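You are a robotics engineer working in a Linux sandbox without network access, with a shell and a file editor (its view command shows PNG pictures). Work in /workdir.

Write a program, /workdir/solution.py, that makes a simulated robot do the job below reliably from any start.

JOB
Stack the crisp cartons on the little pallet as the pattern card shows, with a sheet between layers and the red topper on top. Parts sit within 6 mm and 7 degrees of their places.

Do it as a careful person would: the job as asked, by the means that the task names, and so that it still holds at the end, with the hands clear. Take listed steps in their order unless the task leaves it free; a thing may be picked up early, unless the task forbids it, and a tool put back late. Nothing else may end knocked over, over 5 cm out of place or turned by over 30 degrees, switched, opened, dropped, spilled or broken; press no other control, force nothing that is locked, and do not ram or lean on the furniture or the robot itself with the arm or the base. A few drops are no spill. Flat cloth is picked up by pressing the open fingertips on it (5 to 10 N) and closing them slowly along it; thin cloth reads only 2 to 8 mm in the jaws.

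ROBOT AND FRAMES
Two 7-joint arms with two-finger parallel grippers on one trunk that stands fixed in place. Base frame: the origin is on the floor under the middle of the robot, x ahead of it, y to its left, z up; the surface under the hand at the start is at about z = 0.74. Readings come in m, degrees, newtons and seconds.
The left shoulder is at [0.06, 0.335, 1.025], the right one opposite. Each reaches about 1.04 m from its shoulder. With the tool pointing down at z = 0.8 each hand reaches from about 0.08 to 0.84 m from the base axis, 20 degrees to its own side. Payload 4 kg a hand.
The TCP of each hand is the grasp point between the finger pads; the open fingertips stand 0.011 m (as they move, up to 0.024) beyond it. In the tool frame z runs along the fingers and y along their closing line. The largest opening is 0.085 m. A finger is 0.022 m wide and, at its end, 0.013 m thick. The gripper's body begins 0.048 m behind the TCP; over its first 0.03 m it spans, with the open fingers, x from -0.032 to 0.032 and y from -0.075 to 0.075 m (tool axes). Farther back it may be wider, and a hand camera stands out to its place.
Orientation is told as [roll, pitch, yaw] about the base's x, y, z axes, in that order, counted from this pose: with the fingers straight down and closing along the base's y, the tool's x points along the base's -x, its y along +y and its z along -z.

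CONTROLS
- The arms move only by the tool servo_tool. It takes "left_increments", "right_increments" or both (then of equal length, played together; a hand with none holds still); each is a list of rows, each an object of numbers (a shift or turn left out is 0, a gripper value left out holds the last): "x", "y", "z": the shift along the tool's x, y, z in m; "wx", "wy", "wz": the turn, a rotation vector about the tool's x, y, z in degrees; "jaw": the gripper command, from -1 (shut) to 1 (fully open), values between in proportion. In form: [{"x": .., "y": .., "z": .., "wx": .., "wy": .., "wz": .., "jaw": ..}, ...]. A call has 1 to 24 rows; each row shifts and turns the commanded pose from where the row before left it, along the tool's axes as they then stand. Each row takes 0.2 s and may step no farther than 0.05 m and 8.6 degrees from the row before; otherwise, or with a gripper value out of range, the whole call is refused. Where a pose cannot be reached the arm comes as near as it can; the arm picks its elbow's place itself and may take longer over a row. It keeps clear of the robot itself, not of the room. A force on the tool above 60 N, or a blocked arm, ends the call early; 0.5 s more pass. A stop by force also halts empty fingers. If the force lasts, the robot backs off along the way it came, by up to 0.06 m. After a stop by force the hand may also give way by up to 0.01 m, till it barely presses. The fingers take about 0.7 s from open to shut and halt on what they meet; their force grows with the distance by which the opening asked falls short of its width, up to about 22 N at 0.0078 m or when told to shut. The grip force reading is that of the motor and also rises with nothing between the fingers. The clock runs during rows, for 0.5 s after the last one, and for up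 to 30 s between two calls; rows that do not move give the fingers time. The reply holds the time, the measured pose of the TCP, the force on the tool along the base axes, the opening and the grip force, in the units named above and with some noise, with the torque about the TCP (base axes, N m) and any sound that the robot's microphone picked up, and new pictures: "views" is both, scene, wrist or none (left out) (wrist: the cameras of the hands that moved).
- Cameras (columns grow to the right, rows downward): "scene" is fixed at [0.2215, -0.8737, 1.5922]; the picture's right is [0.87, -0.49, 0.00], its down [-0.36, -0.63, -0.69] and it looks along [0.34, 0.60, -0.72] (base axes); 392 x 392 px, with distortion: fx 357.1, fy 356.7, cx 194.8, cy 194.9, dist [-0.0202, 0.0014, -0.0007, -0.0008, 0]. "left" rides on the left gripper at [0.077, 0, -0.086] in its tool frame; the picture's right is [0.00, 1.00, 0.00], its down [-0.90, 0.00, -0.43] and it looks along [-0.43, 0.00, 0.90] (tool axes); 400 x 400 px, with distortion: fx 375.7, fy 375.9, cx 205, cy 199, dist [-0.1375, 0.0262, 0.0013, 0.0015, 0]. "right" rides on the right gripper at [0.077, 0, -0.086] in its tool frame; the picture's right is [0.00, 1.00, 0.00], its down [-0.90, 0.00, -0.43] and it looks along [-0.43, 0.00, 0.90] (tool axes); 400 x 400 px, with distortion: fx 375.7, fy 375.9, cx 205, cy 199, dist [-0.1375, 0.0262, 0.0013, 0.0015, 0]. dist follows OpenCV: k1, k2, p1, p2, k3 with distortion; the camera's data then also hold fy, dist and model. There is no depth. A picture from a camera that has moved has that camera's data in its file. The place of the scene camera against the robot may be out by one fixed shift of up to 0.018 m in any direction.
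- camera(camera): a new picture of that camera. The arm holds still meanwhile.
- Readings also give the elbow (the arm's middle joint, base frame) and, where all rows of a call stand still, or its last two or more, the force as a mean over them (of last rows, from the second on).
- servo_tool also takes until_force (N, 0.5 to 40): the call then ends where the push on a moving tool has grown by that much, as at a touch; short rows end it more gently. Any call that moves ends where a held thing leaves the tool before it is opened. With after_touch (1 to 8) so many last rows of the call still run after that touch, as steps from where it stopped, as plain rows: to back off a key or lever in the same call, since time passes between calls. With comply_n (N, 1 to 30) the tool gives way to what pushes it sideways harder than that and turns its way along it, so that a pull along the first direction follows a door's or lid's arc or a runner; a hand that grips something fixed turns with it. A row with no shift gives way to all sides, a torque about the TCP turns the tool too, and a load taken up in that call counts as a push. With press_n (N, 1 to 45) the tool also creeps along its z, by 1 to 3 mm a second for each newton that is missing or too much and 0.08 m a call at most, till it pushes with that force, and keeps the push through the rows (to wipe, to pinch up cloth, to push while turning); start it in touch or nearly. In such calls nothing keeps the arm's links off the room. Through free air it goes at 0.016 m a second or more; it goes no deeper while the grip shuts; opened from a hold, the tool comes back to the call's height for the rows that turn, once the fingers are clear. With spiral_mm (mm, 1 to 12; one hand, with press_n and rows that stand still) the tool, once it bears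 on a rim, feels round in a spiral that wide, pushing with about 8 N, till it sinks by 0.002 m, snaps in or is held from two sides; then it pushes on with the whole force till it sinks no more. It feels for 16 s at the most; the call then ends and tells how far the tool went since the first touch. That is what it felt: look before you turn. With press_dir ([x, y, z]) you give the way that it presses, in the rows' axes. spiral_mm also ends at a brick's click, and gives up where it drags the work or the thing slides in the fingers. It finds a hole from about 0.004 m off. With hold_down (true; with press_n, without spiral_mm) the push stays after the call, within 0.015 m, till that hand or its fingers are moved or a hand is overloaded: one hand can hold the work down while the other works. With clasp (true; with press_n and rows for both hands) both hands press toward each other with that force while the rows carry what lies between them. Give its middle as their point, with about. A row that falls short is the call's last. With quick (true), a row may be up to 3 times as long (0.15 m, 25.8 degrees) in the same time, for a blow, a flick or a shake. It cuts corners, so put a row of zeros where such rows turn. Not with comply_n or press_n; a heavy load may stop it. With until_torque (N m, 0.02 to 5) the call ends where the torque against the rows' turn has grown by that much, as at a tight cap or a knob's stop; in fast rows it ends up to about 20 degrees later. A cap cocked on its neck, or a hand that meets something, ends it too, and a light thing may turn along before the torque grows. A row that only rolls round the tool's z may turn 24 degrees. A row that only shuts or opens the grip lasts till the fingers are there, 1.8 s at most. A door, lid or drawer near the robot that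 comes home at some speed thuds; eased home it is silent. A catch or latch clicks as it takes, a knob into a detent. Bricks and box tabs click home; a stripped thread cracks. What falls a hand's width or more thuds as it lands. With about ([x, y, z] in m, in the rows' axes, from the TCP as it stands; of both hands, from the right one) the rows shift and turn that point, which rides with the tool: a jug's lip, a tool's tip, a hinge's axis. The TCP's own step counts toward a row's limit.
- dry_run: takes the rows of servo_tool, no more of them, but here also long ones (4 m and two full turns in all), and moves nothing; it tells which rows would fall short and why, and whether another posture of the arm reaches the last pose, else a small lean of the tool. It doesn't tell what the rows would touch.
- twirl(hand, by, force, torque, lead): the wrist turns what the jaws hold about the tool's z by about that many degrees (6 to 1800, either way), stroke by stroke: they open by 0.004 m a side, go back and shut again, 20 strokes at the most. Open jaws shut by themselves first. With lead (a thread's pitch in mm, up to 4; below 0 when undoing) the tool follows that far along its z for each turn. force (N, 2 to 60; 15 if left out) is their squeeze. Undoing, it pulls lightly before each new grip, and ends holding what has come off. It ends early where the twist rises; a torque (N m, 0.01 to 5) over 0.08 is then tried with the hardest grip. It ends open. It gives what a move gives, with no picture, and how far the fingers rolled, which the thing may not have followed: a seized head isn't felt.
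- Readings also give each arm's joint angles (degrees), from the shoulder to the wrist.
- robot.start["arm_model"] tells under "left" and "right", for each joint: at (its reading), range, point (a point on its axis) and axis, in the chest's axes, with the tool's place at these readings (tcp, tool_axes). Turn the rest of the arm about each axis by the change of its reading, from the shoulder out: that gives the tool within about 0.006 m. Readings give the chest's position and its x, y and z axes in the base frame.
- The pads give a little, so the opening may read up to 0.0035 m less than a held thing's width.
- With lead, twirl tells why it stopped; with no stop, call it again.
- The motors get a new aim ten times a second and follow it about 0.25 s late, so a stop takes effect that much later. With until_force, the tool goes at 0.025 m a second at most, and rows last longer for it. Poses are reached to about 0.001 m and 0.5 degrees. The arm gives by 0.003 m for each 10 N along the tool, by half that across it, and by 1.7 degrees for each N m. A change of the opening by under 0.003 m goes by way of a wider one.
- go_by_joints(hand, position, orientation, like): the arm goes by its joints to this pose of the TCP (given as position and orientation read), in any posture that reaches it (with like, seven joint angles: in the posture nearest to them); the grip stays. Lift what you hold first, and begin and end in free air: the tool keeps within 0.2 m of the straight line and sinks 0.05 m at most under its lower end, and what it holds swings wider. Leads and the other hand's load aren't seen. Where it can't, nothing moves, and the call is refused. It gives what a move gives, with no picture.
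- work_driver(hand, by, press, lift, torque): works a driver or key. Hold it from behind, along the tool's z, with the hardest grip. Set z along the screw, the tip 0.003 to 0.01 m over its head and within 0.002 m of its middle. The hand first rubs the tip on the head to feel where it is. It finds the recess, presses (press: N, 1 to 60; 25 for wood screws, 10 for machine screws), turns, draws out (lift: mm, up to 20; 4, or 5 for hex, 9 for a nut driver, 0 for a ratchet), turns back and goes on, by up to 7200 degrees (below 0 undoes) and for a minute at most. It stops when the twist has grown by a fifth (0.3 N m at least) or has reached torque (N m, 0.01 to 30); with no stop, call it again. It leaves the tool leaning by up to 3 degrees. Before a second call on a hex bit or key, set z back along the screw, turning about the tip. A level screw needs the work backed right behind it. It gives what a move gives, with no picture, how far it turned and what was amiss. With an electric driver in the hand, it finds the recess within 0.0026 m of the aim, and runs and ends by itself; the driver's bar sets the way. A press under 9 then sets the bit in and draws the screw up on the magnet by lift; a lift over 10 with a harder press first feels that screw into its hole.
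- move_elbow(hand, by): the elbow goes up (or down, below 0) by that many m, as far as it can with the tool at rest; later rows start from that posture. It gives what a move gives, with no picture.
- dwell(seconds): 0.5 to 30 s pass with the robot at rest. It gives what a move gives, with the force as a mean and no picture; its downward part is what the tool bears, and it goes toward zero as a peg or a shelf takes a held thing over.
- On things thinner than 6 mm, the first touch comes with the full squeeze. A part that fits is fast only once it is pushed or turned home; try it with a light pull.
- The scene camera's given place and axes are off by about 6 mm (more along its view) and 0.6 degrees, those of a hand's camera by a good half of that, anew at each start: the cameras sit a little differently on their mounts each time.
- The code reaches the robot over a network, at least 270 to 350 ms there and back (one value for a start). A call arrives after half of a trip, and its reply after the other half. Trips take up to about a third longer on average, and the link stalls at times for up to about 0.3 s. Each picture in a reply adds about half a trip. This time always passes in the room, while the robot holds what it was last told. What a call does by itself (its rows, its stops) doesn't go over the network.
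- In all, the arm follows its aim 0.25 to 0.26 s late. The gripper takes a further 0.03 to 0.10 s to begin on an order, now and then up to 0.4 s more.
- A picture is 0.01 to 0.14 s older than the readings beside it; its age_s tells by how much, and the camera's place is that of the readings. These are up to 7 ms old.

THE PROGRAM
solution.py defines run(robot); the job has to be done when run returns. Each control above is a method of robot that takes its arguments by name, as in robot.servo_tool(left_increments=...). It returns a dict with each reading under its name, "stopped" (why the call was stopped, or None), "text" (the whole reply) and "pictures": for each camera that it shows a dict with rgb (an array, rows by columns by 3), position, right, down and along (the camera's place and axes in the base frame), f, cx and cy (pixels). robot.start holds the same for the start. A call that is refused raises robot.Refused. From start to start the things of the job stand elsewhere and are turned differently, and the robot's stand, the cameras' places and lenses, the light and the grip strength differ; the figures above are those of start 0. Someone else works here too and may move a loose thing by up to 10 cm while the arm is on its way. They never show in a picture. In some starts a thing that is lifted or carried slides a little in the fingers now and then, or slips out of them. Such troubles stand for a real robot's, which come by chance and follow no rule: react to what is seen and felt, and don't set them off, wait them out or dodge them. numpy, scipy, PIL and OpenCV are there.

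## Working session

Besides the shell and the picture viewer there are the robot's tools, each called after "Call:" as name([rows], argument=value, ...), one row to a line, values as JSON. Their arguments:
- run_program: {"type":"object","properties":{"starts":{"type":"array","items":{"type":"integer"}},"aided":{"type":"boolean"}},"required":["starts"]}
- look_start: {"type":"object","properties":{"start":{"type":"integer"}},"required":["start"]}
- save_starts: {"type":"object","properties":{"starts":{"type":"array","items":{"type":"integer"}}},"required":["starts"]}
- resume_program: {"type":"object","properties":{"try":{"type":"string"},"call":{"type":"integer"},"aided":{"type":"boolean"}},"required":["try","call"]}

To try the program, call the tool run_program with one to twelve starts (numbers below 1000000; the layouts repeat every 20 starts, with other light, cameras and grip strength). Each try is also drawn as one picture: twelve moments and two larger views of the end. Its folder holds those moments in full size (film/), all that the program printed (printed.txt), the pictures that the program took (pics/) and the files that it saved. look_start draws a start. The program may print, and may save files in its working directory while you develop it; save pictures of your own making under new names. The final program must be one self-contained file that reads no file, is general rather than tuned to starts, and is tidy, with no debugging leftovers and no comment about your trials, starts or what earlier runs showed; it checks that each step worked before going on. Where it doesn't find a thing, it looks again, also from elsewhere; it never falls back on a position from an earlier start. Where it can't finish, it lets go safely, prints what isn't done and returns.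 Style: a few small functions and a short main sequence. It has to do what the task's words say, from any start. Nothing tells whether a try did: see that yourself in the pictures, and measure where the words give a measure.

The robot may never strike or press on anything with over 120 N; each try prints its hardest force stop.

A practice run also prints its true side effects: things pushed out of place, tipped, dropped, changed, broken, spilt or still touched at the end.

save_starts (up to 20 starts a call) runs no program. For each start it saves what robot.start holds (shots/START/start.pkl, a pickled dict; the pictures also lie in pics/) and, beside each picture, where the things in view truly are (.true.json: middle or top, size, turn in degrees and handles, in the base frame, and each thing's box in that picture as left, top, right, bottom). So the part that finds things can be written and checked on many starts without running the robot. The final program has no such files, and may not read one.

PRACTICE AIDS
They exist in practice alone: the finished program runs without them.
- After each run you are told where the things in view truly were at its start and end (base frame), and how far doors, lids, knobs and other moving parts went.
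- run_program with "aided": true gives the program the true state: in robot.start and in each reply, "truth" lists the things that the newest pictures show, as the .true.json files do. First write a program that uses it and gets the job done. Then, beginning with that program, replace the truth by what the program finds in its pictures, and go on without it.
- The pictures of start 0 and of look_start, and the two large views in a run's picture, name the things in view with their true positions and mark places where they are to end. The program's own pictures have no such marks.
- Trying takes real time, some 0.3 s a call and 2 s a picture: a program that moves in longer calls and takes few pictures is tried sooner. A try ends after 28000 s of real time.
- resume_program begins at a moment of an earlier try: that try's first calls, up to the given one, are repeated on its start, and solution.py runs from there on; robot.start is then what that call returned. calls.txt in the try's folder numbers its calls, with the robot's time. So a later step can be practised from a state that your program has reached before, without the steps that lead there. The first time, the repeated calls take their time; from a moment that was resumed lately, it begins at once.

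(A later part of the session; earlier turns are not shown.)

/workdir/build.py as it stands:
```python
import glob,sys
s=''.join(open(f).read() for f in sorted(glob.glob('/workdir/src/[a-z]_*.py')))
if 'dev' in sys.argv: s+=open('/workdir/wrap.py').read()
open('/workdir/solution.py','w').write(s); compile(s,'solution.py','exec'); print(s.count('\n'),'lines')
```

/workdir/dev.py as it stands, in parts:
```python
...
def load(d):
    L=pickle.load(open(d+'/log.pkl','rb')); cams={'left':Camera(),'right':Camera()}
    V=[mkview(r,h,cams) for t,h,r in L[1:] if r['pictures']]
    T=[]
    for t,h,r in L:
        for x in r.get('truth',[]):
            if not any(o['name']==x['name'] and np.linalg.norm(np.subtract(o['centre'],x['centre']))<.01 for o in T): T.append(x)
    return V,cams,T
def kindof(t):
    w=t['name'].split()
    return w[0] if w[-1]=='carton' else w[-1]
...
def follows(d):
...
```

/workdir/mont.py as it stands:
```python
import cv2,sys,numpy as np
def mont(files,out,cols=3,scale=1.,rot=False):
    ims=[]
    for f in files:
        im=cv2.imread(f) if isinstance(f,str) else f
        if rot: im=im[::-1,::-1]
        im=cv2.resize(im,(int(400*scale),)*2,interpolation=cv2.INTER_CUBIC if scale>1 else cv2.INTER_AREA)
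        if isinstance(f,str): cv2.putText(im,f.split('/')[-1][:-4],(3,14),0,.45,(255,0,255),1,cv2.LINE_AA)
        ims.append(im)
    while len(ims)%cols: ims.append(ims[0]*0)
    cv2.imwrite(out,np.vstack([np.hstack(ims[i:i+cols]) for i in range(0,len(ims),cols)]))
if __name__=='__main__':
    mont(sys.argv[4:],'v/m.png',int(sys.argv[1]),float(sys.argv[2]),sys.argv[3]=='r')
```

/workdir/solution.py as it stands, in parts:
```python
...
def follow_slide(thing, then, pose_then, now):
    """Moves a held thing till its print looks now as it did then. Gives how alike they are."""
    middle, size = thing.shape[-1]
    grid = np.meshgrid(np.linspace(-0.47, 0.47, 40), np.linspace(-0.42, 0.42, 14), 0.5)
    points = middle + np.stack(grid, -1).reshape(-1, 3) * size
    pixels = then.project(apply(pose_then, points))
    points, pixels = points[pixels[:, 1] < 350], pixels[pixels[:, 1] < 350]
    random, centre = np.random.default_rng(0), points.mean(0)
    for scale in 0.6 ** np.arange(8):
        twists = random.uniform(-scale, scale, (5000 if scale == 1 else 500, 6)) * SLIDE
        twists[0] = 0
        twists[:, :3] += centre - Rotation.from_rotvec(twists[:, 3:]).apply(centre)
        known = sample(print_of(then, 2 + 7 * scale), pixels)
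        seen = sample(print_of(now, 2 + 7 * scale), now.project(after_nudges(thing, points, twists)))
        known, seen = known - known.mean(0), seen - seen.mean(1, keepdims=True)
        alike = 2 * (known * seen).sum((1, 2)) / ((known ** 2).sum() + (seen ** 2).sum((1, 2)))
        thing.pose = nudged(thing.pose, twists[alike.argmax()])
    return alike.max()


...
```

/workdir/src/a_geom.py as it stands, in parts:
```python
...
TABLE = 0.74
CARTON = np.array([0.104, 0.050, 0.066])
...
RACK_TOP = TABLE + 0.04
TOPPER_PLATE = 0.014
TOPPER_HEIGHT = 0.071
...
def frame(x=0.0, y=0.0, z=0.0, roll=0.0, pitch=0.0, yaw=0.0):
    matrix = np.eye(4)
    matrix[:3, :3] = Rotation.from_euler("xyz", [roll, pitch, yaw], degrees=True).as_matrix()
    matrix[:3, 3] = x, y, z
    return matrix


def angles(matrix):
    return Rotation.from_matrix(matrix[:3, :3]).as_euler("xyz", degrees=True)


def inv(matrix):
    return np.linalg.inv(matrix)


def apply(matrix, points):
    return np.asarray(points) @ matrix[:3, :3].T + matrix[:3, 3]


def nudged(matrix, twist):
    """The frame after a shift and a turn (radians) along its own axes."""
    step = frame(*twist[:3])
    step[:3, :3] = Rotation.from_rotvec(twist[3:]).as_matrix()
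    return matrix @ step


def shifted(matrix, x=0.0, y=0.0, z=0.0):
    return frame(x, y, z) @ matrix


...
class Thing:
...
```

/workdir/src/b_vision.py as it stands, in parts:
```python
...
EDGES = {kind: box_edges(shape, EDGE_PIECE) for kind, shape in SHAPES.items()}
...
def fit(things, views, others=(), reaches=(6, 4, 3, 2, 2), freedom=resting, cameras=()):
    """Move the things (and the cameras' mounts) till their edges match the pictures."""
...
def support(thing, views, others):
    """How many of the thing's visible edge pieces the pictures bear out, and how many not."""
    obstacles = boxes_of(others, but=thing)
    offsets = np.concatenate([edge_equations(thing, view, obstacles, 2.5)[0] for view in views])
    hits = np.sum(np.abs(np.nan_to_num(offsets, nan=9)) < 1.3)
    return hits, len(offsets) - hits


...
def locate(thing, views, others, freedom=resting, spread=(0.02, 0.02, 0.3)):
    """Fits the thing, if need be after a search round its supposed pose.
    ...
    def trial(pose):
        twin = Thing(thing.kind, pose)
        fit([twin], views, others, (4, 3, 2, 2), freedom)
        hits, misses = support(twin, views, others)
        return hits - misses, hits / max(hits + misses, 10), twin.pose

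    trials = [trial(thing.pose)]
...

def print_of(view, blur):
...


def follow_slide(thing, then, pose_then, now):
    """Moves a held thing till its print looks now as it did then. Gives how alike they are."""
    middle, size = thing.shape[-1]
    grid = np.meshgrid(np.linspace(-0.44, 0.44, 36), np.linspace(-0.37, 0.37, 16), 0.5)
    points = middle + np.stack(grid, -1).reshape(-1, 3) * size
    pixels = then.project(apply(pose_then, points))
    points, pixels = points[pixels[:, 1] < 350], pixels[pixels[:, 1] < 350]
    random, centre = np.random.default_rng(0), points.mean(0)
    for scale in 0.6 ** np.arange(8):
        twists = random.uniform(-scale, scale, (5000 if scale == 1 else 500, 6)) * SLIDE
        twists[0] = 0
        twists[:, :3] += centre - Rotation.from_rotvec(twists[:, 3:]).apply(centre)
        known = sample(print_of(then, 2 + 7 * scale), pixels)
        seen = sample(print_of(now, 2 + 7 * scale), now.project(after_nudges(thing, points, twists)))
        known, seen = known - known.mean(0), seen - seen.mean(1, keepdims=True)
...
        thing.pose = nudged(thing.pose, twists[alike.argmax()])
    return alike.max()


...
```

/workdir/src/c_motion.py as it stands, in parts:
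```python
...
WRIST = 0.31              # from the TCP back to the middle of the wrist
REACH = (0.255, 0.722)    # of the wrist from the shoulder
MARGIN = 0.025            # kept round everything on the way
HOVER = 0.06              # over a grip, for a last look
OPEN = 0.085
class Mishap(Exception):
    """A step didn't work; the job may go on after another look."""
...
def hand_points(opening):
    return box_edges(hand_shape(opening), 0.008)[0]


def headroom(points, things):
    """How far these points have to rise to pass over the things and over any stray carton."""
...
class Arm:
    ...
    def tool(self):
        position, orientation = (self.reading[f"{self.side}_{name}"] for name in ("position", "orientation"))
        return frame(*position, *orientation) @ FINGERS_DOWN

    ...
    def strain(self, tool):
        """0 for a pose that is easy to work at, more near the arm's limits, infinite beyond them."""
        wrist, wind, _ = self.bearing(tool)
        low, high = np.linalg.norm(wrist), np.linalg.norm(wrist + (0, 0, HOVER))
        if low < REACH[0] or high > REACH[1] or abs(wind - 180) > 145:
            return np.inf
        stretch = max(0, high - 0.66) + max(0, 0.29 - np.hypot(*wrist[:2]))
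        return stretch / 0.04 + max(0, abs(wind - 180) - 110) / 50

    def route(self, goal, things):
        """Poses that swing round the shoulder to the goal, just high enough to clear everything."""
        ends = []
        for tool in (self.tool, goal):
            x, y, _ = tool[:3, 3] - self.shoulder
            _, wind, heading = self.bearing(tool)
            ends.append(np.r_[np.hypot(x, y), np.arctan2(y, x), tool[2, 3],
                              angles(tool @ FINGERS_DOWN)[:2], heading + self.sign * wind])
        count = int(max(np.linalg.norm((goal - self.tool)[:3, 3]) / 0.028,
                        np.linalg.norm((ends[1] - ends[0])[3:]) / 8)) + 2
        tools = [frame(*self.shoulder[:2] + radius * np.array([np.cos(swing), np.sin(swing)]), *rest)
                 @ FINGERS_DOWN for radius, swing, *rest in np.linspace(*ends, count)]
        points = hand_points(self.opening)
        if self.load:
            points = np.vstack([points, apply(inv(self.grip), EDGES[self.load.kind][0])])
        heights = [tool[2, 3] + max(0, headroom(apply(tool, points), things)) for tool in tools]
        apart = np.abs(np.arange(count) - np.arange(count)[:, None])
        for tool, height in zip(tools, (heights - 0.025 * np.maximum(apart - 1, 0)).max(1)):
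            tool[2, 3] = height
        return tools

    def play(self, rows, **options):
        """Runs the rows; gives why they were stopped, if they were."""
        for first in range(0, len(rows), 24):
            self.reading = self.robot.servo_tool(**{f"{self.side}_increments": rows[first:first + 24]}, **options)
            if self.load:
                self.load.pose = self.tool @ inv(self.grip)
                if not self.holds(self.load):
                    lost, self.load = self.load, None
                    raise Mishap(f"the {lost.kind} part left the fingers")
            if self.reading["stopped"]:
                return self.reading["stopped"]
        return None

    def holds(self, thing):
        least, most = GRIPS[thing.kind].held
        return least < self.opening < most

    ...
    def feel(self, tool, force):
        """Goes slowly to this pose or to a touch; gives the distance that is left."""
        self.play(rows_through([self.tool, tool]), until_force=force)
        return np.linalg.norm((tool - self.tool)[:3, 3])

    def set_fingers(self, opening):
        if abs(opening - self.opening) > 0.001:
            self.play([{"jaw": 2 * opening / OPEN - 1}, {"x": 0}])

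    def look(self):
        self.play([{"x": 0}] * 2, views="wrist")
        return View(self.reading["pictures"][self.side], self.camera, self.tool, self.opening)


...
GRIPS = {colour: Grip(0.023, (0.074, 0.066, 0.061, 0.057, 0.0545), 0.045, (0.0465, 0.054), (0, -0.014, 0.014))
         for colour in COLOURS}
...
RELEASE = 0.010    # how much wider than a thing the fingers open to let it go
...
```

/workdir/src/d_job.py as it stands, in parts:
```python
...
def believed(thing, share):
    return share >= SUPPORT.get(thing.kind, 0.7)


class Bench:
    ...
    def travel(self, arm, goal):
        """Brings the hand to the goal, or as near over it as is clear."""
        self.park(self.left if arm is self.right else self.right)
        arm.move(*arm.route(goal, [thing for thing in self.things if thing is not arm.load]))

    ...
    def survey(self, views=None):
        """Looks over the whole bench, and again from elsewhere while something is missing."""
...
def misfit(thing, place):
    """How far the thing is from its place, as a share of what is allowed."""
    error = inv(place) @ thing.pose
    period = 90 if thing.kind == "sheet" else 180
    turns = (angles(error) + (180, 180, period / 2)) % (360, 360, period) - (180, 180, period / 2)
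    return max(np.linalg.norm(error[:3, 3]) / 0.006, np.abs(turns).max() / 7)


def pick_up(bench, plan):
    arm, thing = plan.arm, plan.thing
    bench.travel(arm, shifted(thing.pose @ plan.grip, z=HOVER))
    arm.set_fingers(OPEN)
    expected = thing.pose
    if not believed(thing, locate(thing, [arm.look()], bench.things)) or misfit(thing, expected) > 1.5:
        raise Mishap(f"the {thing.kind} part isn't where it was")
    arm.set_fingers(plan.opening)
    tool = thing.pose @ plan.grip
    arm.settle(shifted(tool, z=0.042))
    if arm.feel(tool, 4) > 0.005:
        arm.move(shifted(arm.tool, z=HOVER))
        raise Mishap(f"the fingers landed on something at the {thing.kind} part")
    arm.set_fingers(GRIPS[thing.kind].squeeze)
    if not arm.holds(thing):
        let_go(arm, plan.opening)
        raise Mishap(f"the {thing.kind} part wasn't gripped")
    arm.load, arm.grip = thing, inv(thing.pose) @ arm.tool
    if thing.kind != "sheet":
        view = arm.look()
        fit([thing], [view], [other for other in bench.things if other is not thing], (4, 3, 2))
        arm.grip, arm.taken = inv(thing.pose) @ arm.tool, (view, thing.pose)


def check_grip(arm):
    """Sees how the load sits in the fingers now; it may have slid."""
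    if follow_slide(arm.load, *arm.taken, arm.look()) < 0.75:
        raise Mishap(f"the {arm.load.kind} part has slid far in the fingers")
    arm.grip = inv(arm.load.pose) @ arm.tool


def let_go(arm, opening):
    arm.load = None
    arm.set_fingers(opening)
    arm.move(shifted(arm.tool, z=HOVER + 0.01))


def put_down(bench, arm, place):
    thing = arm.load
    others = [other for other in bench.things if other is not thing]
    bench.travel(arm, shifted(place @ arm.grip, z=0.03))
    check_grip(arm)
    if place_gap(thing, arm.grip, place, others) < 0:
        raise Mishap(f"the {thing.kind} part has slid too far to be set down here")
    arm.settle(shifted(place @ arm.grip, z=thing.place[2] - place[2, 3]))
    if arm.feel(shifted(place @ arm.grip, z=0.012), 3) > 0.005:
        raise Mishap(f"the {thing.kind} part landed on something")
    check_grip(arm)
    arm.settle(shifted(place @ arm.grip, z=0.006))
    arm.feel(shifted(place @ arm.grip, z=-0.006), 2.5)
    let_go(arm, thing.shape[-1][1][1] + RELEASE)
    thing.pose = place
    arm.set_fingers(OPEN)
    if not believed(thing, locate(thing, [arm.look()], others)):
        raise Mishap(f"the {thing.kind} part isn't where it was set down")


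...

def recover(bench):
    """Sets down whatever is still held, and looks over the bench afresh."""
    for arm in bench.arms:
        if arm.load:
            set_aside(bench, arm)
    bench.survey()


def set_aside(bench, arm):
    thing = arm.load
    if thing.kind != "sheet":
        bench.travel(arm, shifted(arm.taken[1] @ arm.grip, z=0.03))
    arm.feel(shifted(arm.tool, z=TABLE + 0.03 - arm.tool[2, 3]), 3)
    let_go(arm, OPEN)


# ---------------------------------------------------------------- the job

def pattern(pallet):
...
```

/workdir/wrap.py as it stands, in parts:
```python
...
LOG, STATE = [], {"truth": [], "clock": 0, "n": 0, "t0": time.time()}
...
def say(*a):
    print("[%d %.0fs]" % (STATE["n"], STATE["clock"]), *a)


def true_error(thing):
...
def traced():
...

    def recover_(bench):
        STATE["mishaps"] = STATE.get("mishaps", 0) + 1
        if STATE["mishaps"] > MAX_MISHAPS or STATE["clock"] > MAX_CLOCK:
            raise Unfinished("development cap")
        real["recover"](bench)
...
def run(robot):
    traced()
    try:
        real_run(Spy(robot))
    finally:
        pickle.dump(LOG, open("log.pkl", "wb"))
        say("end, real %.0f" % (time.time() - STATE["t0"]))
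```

```bash
cd /workdir; python3 - <<'E'
v=open('src/b_vision.py').read()
a=v.index("def print_of"); b=v.index("def follow_slide")
v=v[:a]+'''def print_of(view, blur):
    """The picture's print, without slow changes of light and sheen."""
    return cv2.GaussianBlur(view.rgb, (0, 0), blur) - cv2.GaussianBlur(view.rgb, (0, 0), 3 * blur)


'''+v[b:]
v=v.replace("alike = 2 * (known * seen).sum((1, 2)) / ((known ** 2).sum() + (seen ** 2).sum((1, 2)))","alike = (known * seen).sum((1, 2)) / np.sqrt((known ** 2).sum() * (seen ** 2).sum((1, 2)) + 1)")
v=v.replace("np.linspace(-0.47, 0.47, 40), np.linspace(-0.42, 0.42, 14)","np.linspace(-0.44, 0.44, 36), np.linspace(-0.37, 0.37, 16)")
open('src/b_vision.py','w').write(v)
E
cat > t9.py <<'E'
from dev import *
np.set_printoptions(precision=1,suppress=True,linewidth=200)
rng=np.random.default_rng(1)
for d in sys.argv[1:]:
  for n,k,a,b in follows(d):
    if k['kind']=='topper': continue
    t=min([t for t in b.reply['truth'] if kindof(t)==k['kind']],key=lambda t:np.linalg.norm(b.tool[:3,3]-t['centre']))
    ref=Thing(k['kind'],k['then']); fit([ref],[a],[],(4,3,2),gripped); s=''
    for trial in range(3):
        th=Thing(k['kind'],nudged(b.tool@inv(a.tool)@ref.pose,rng.uniform(-1,1,6)*[.012,0,.012,0,.3,0]*(trial>0))); t0=time.time()
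        al=follow_slide(th,a,ref.pose,b); s+=' | %.2f %s %.1f'%(al,(th.place-t['centre'])*1e3,angles(th.pose)[1])
    print(n,k['kind'][0],t['tilt'],s,'%.1fs'%(time.time()-t0))
E
python3 t9.py runs/009_start0 runs/009_start8 runs/009_start3
```

```text
44 o 0  | 0.99 [-0.5  0.1 -2.1] -0.8 | 0.99 [-0.4 -0.4 -2.4] -0.4 | 0.99 [-0.5  0.  -2.2] -0.8 0.7s
47 o 0  | 0.99 [-0.2  0.4 -2.6] -0.8 | 0.99 [-0.   0.4 -2.5] -0.8 | 0.99 [-0.   0.3 -2.6] -0.7 0.7s
67 o 0  | 0.97 [ 0.1 -0.9 -1.8] -0.0 | 0.97 [ 0.3 -1.  -1.6] -0.2 | 0.97 [ 0.5 -1.  -1.5] -0.4 0.7s
71 o 1  | 0.98 [-0.2 -1.2 -2.3] -1.5 | 0.98 [-0.2 -1.2 -2.2] -1.4 | 0.97 [-0.8 -1.2 -2.6] -0.9 0.7s
90 o 0  | 0.99 [-0.4 -0.7 -1.9] 0.1 | 0.99 [-0.4 -0.8 -2. ] 0.1 | 0.98 [-0.5 -1.1 -1.9] -0.4 0.7s
131 o 0  | 0.99 [ 0.6  0.  -1.9] -0.0 | 0.99 [ 0.6  0.  -1.9] 0.1 | 0.99 [ 0.5 -0.6 -2.2] -0.5 0.7s
171 o 1  | 0.99 [ 0.7 -0.2 -2.5] 0.5 | 0.99 [ 0.7  0.2 -2.3] 0.9 | 0.99 [ 0.7 -0.1 -2.5] 0.5 0.7s
45 o 1  | 0.99 [ 0.5 -2.4 -2. ] -0.1 | 0.99 [ 0.5 -2.7 -2.3] 0.1 | 0.99 [ 0.5 -2.5 -2. ] 0.0 1.1s
51 o 1  | 0.99 [ 0.3 -1.7 -2.6] 0.3 | 0.99 [ 0.3 -1.9 -2.5] 0.6 | 0.99 [ 0.3 -1.5 -2.4] 0.1 0.6s
70 o 0  | 0.98 [-0.8 -0.6 -3.1] 0.3 | 0.98 [-1.2 -0.6 -3.3] 0.1 | 0.98 [-0.5 -0.7 -3. ] 0.7 0.6s
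76 o 1  | 0.97 [-0.2 -1.3 -2.6] 0.9 | 0.98 [-0.2 -1.1 -2.7] 1.0 | 0.98 [-0.1 -1.1 -2.7] 1.1 0.6s
99 o 0  | 0.98 [-0.1  1.2 -1.6] -1.0 | 0.97 [-0.1  1.8 -1.8] -0.4 | 0.98 [-0.1  1.3 -1.7] -0.9 0.7s
105 o 0  | 0.98 [-1.   1.4 -1.7] -0.5 | 0.98 [-1.1  1.5 -1.7] -0.2 | 0.98 [-1.   1.2 -1.6] -0.5 0.7s
124 o 0  | 0.99 [-1.3  0.1 -2.1] 0.5 | 0.99 [-1.5  0.1 -2.2] 0.3 | 0.99 [-1.2  0.  -2. ] 0.5 2.1s
129 o 0  | 0.99 [-1.1  0.1 -1.4] 0.8 | 0.99 [-0.7  0.  -1.3] 1.2 | 0.99 [-1.1  0.1 -1.6] 0.8 2.0s
168 o 22  | 0.97 [-0.5  0.1 -3.4] -20.3 | 0.97 [-0.6  0.2 -3.6] -20.3 | 0.97 [-0.9  0.1 -3.5] -20.9 1.9s
46 o 0  | 0.99 [-0.  -1.  -3.2] -0.2 | 0.99 [ 0.1 -1.4 -3.4] 0.1 | 0.99 [ 0.1 -1.3 -3.5] -0.2 0.7s
49 o 0  | 0.99 [-0.3 -1.4 -2.6] -0.4 | 0.99 [-0.2 -1.3 -2.5] -0.5 | 0.99 [-0.2 -1.3 -2.6] -0.6 0.7s
70 o 0  | 0.96 [-1.3  0.6 -3.6] 0.1 | 0.96 [-0.9  0.6 -3.3] 0.3 | 0.96 [-0.9  0.6 -3.4] 0.4 0.7s
73 o 1  | 0.97 [-1.6  0.  -3.8] 0.8 | 0.97 [-1.6 -0.1 -3.7] 0.7 | 0.96 [-1.7  0.  -3.9] 0.8 1.4s
89 o 0  | 0.99 [-0.1  0.8 -2.1] 0.0 | 0.99 [-0.   0.9 -2.1] -0.2 | 0.99 [-0.1  0.3 -1.8] 0.4 0.7s
92 o 0  | 0.99 [-0.  -0.  -2.3] 0.4 | 0.98 [-0.3 -0.1 -2.2] 0.4 | 0.99 [-0.   0.5 -2.6] -0.1 0.8s
112 o 0  | 0.97 [-1.4  0.5 -2.9] -0.2 | 0.97 [-1.2  0.5 -2.7] -0.2 | 0.97 [-0.9  0.6 -2.3] -0.5 2.0s
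117 o 0  | 0.97 [-1.3  0.5 -2.2] -0.5 | 0.97 [-1.5  0.5 -2.3] -0.4 | 0.97 [-1.3  0.4 -2.4] -0.6 2.0s
181 g 0  | 0.99 [-0.2  0.  -2.9] -0.6 | 0.99 [-0.3  0.3 -2.7] -0.9 | 0.99 [-0.3  0.1 -3. ] -0.7 0.8s
184 g 0  | 0.99 [-0.1 -0.8 -3.3] -0.1 | 0.99 [-0.1 -0.8 -3.1] -0.0 | 0.99 [-0.1 -0.4 -3.1] -0.4 0.7s
203 g 0  | 0.97 [-1.9 -0.  -2.8] -0.4 | 0.97 [-1.7 -0.  -2.7] -0.7 | 0.97 [-2.   0.1 -2.8] -0.4 0.7s
206 g 1  | 0.97 [-2.3 -0.1 -2.8] -1.2 | 0.97 [-1.7 -0.  -2.4] -1.6 | 0.97 [-2.2 -0.  -2.7] -1.3 1.6s
224 g 0  | 1.00 [-0.3  1.1 -2.5] 0.0 | 1.00 [-0.3  0.9 -2.5] 0.2 | 1.00 [-0.3  1.2 -2.5] -0.1 0.6s
229 g 0  | 0.99 [-0.   1.1 -3. ] 0.4 | 0.99 [-0.   1.2 -2.9] 0.2 | 0.99 [-0.   1.1 -2.9] 0.3 0.6s
249 g 0  | 0.98 [-0.8 -0.3 -2.6] -0.5 | 0.98 [-0.6 -0.2 -2.3] -0.7 | 0.97 [-1.  -0.2 -2.6] -0.3 1.8s
252 g 0  | 0.98 [-0.7  0.5 -1.9] -0.9 | 0.98 [-0.8  0.5 -2. ] -1.0 | 0.97 [-0.8  0.5 -2.1] -0.9 2.3s
313 b 0  | 0.99 [-1.  -0.2 -3. ] -0.3 | 0.99 [-1.  -0.2 -2.9] -0.2 | 0.99 [-1.   0.1 -2.8] -0.6 0.7s
316 b 0  | 0.99 [-0.1 -0.2 -2.8] -0.8 | 0.99 [-0.2 -0.8 -3. ] -0.2 | 0.99 [-0.2 -0.8 -3.1] -0.3 0.7s
337 b 0  | 0.98 [-1.4 -0.5 -3. ] -0.0 | 0.98 [-1.1 -0.5 -3.1] -0.5 | 0.98 [-1.1 -0.6 -2.9] -0.4 0.7s
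340 b 2  | 0.98 [-1.5 -0.4 -2.7] -1.9 | 0.98 [-1.7 -0.3 -2.7] -1.7 | 0.98 [-1.6 -0.3 -2.6] -1.8 1.1s
359 b 0  | 0.99 [ 0.6 -0.5 -2.9] 0.2 | 0.99 [ 0.6 -0.4 -2.8] 0.2 | 0.99 [ 0.6 -0.4 -2.7] 0.2 1.4s
363 b 1  | 0.99 [ 0.7 -1.1 -3.2] 1.0 | 0.99 [ 0.6 -0.7 -2.9] 1.2 | 0.99 [ 0.6 -1.1 -3.2] 0.9 1.0s
417 b 2  | 0.99 [-1.1 -0.5 -2. ] -2.9 | 0.99 [-1.1 -0.4 -2.1] -2.9 | 0.99 [-0.9 -0.5 -2. ] -2.6 2.2s
423 b 0  | 0.99 [-1.2 -0.6 -2.5] -0.3 | 0.99 [-1.6 -0.6 -2.5] -0.8 | 0.99 [-1.3 -0.6 -2.4] -0.4 2.2s
```

```bash
cd /workdir; python3 - <<'E'
g=open('src/a_geom.py').read()
g=g.replace("TOPPER_PLATE = 0.014","TOPPER_PLATE = 0.0203")
open('src/a_geom.py','w').write(g)
m=open('src/c_motion.py').read()
m=m.replace('''        points = hand_points(self.opening)
        if self.load:
            points = np.vstack([points, apply(inv(self.grip), EDGES[self.load.kind][0])])
        heights = [tool[2, 3] + max(0, headroom(apply(tool, points), things)) for tool in tools]
''','''        heights = [tool[2, 3] + max(0, headroom(self.outline(tool), things)) for tool in tools]
''')
m=m.replace('''    def route(self''','''    def outline(self, tool):
        """Points on the hand, and on the load as low as it may come by sliding."""
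        points = apply(tool, hand_points(round(self.opening, 3)))
        if self.load:
            points = np.vstack([points, apply(shifted(tool @ inv(self.grip), z=-SAG), EDGES[self.load.kind][0])])
        return points

    def route(self''')
m=m.replace("HOVER = 0.06 ","SAG = 0.03                # kept under a load besides\nHOVER = 0.06 ")
m=m.replace("np.linalg.norm(wrist + (0, 0, HOVER))","np.linalg.norm(wrist + (0, 0, CARTON[2] + MARGIN + SAG))")
m=m.replace("REACH = (0.255, 0.722)","REACH = (0.255, 0.730)").replace("high - 0.66","high - 0.67")
m=m.replace('''                    lost, self.load = self.load, None
''','''                    lost, self.load = self.load, None
                    lost.pose = frame(z=-1)
''')
open('src/c_motion.py','w').write(m)
d=open('src/d_job.py').read()
a=d.index("    arm.set_fingers(GRIPS[thing.kind].squeeze)"); b=d.index("def let_go")
d=d[:a]+'''    arm.set_fingers(GRIPS[thing.kind].squeeze)
    held = Thing(thing.kind, arm.tool @ inv(plan.grip))
    if not arm.holds(held) or (thing.kind != "sheet" and not sits_well(arm, held)):
        let_go(arm, plan.opening)
        raise Mishap(f"the {thing.kind} part wasn't gripped as meant")
    arm.load, arm.grip = thing, inv(held.pose) @ arm.tool


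def sits_well(arm, held):
    """Measures how a thing sits in the fingers before it is lifted, and keeps the picture."""
    view, expected = arm.look(), held.pose
    fit([held], [view], [], (4, 3, 2), gripped)
    arm.taken = view, held.pose
    return believed(held, support(held, [view], [])[1]) and misfit(held, expected) < 1.3


def check_grip(arm):
    """Sees how the load sits in the fingers now; it may have slid."""
    view, thing = arm.look(), Thing(arm.load.kind, arm.load.pose)
    if thing.kind == "topper":
        sure = believed(thing, locate(thing, [view], [], gripped, (0.02, 0.001, 0.025, 0.3)))
    else:
        sure = follow_slide(thing, *arm.taken, view) > 0.85
    if not sure:
        raise Mishap(f"the {thing.kind} part has slid far in the fingers")
    arm.grip = inv(thing.pose) @ arm.tool


'''+d[b:]
d=d.replace("z=-0.006), 2.5)","z=-0.025), 2.5)")
d=d.replace('''    pick_up(bench, plan)
    put_down(bench, plan.arm, plan.place)
''','''    origin = plan.thing.pose
    pick_up(bench, plan)
    try:
        put_down(bench, plan.arm, plan.place)
    finally:
        if plan.arm.load:
            put_back(bench, plan.arm, origin)
''')
a=d.index("def recover"); b=d.index("# ---------------------------------------------------------------- the job")
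d=d[:a]+'''def recover(bench):
    """Sets down whatever is still held, and looks over the bench afresh."""
    for arm in bench.arms:
        if arm.load:
            arm.feel(shifted(arm.tool, z=TABLE + 0.03 - arm.tool[2, 3]), 3)
            let_go(arm, OPEN)
    bench.survey()


def put_back(bench, arm, origin):
    thing = arm.load
    bench.travel(arm, shifted(origin @ arm.grip, z=0.03))
    arm.feel(shifted(origin @ arm.grip, z=-0.025), 2.5)
    let_go(arm, thing.shape[-1][1][1] + RELEASE)
    thing.pose = origin


'''+d[b:]
open('src/d_job.py','w').write(d)
v=open('src/b_vision.py').read()
v=v.replace('''    """How many of the thing's visible edge pieces the pictures bear out, and how many not."""''','''    """The visible edge pieces that the pictures bear out: their lead over the rest, and their share."""''')
v=v.replace("    return hits, len(offsets) - hits\n","    return 2 * hits - len(offsets), hits / max(len(offsets), 10)\n")
v=v.replace('''        hits, misses = support(twin, views, others)
        return hits - misses, hits / max(hits + misses, 10), twin.pose
''','''        return *support(twin, views, others), twin.pose
''')
open('src/b_vision.py','w').write(v)
w=open('wrap.py').read()
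w=w.replace('''    def recover_(bench):''','''    def sits_(arm, held):
        before = held.pose
        ok = real["sits_well"](arm, held)
        e = inv(before) @ held.pose
        say("   sits", held.kind, ok, support(held, [arm.taken[0]], []), "moved", e[:3, 3] * 1e3, angles(e), "err", true_error(held))
        return ok
    g["sits_well"] = sits_

    def recover_(bench):''').replace("2, 1200","3, 1500")
w=w.replace('''        pickle.dump(LOG, open("log.pkl", "wb"))
''','''        pickle.dump(LOG, open("log.pkl", "wb"))
        open("full.txt", "w").write("\\n".join(LINES))
''')
w=w.replace('''    print("[%d %.0fs]" % (STATE["n"], STATE["clock"]), *a)
''','''    LINES.append(" ".join(map(str, ("[%d %.0fs]" % (STATE["n"], STATE["clock"]), *a))))
    if str(a[0]).startswith(("Look", "Not", "The", "end", "  !!")):
        real_print(LINES[-1][:150])


LINES, real_print, print = [], print, say
''')
open('wrap.py','w').write(w)
E
python3 build.py dev; OMP_NUM_THREADS=1 OPENBLAS_NUM_THREADS=1 python3 t3.py 1 2 5 8 12 13 19
```

```text
1174 lines
1 oL0.0 oR0.2 oR1.0s oR1.8s gR0.0 gR0.2 gR0.2 gL1.6s bL2.1l bR0.2 bR0.2 bR1.6s tR0.0 7s
2 oR0.7 oR0.9 oL0.9 oL2.7s gR0.0 gL0.2 gL0.2 gL3.1s bR0.0 bR0.2 bL0.2 bR1.6s tR0.0 7s
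5 oR0.0 oL0.2 oR0.2 oR1.7s gR0.0 gR0.2 gL0.2 bL2.1l bR0.2 bR0.2 bR1.6s tR0.0 6s
8 oR0.0 oR0.2 oL0.9 oL2.7s gR1.0 gR1.2 gR1.2 gL1.6s bR1.3 bL1.5 bR0.2 bR1.6s tR0.0 7s
12 oR0.0 oL0.2 oL0.2 oR1.6s gR0.1 gR0.3 gR0.3 gL1.6s bL2.1l bR0.2 bR0.2 bR1.6s tR0.0 7s
13 oR0.0 oL0.2 oL1.1 oR3.1s gR0.0 gL0.9 gL0.2 gL2.4s bR0.0 bL0.2 bR0.2 bR1.6s tR0.0 7s
19 oR0.0 oR0.2 oR0.2 oR1.6s gR1.1 gR1.3 gL1.3 gR1.6s bR0.3 bR0.5 bR0.2 tR0.0 6s
```

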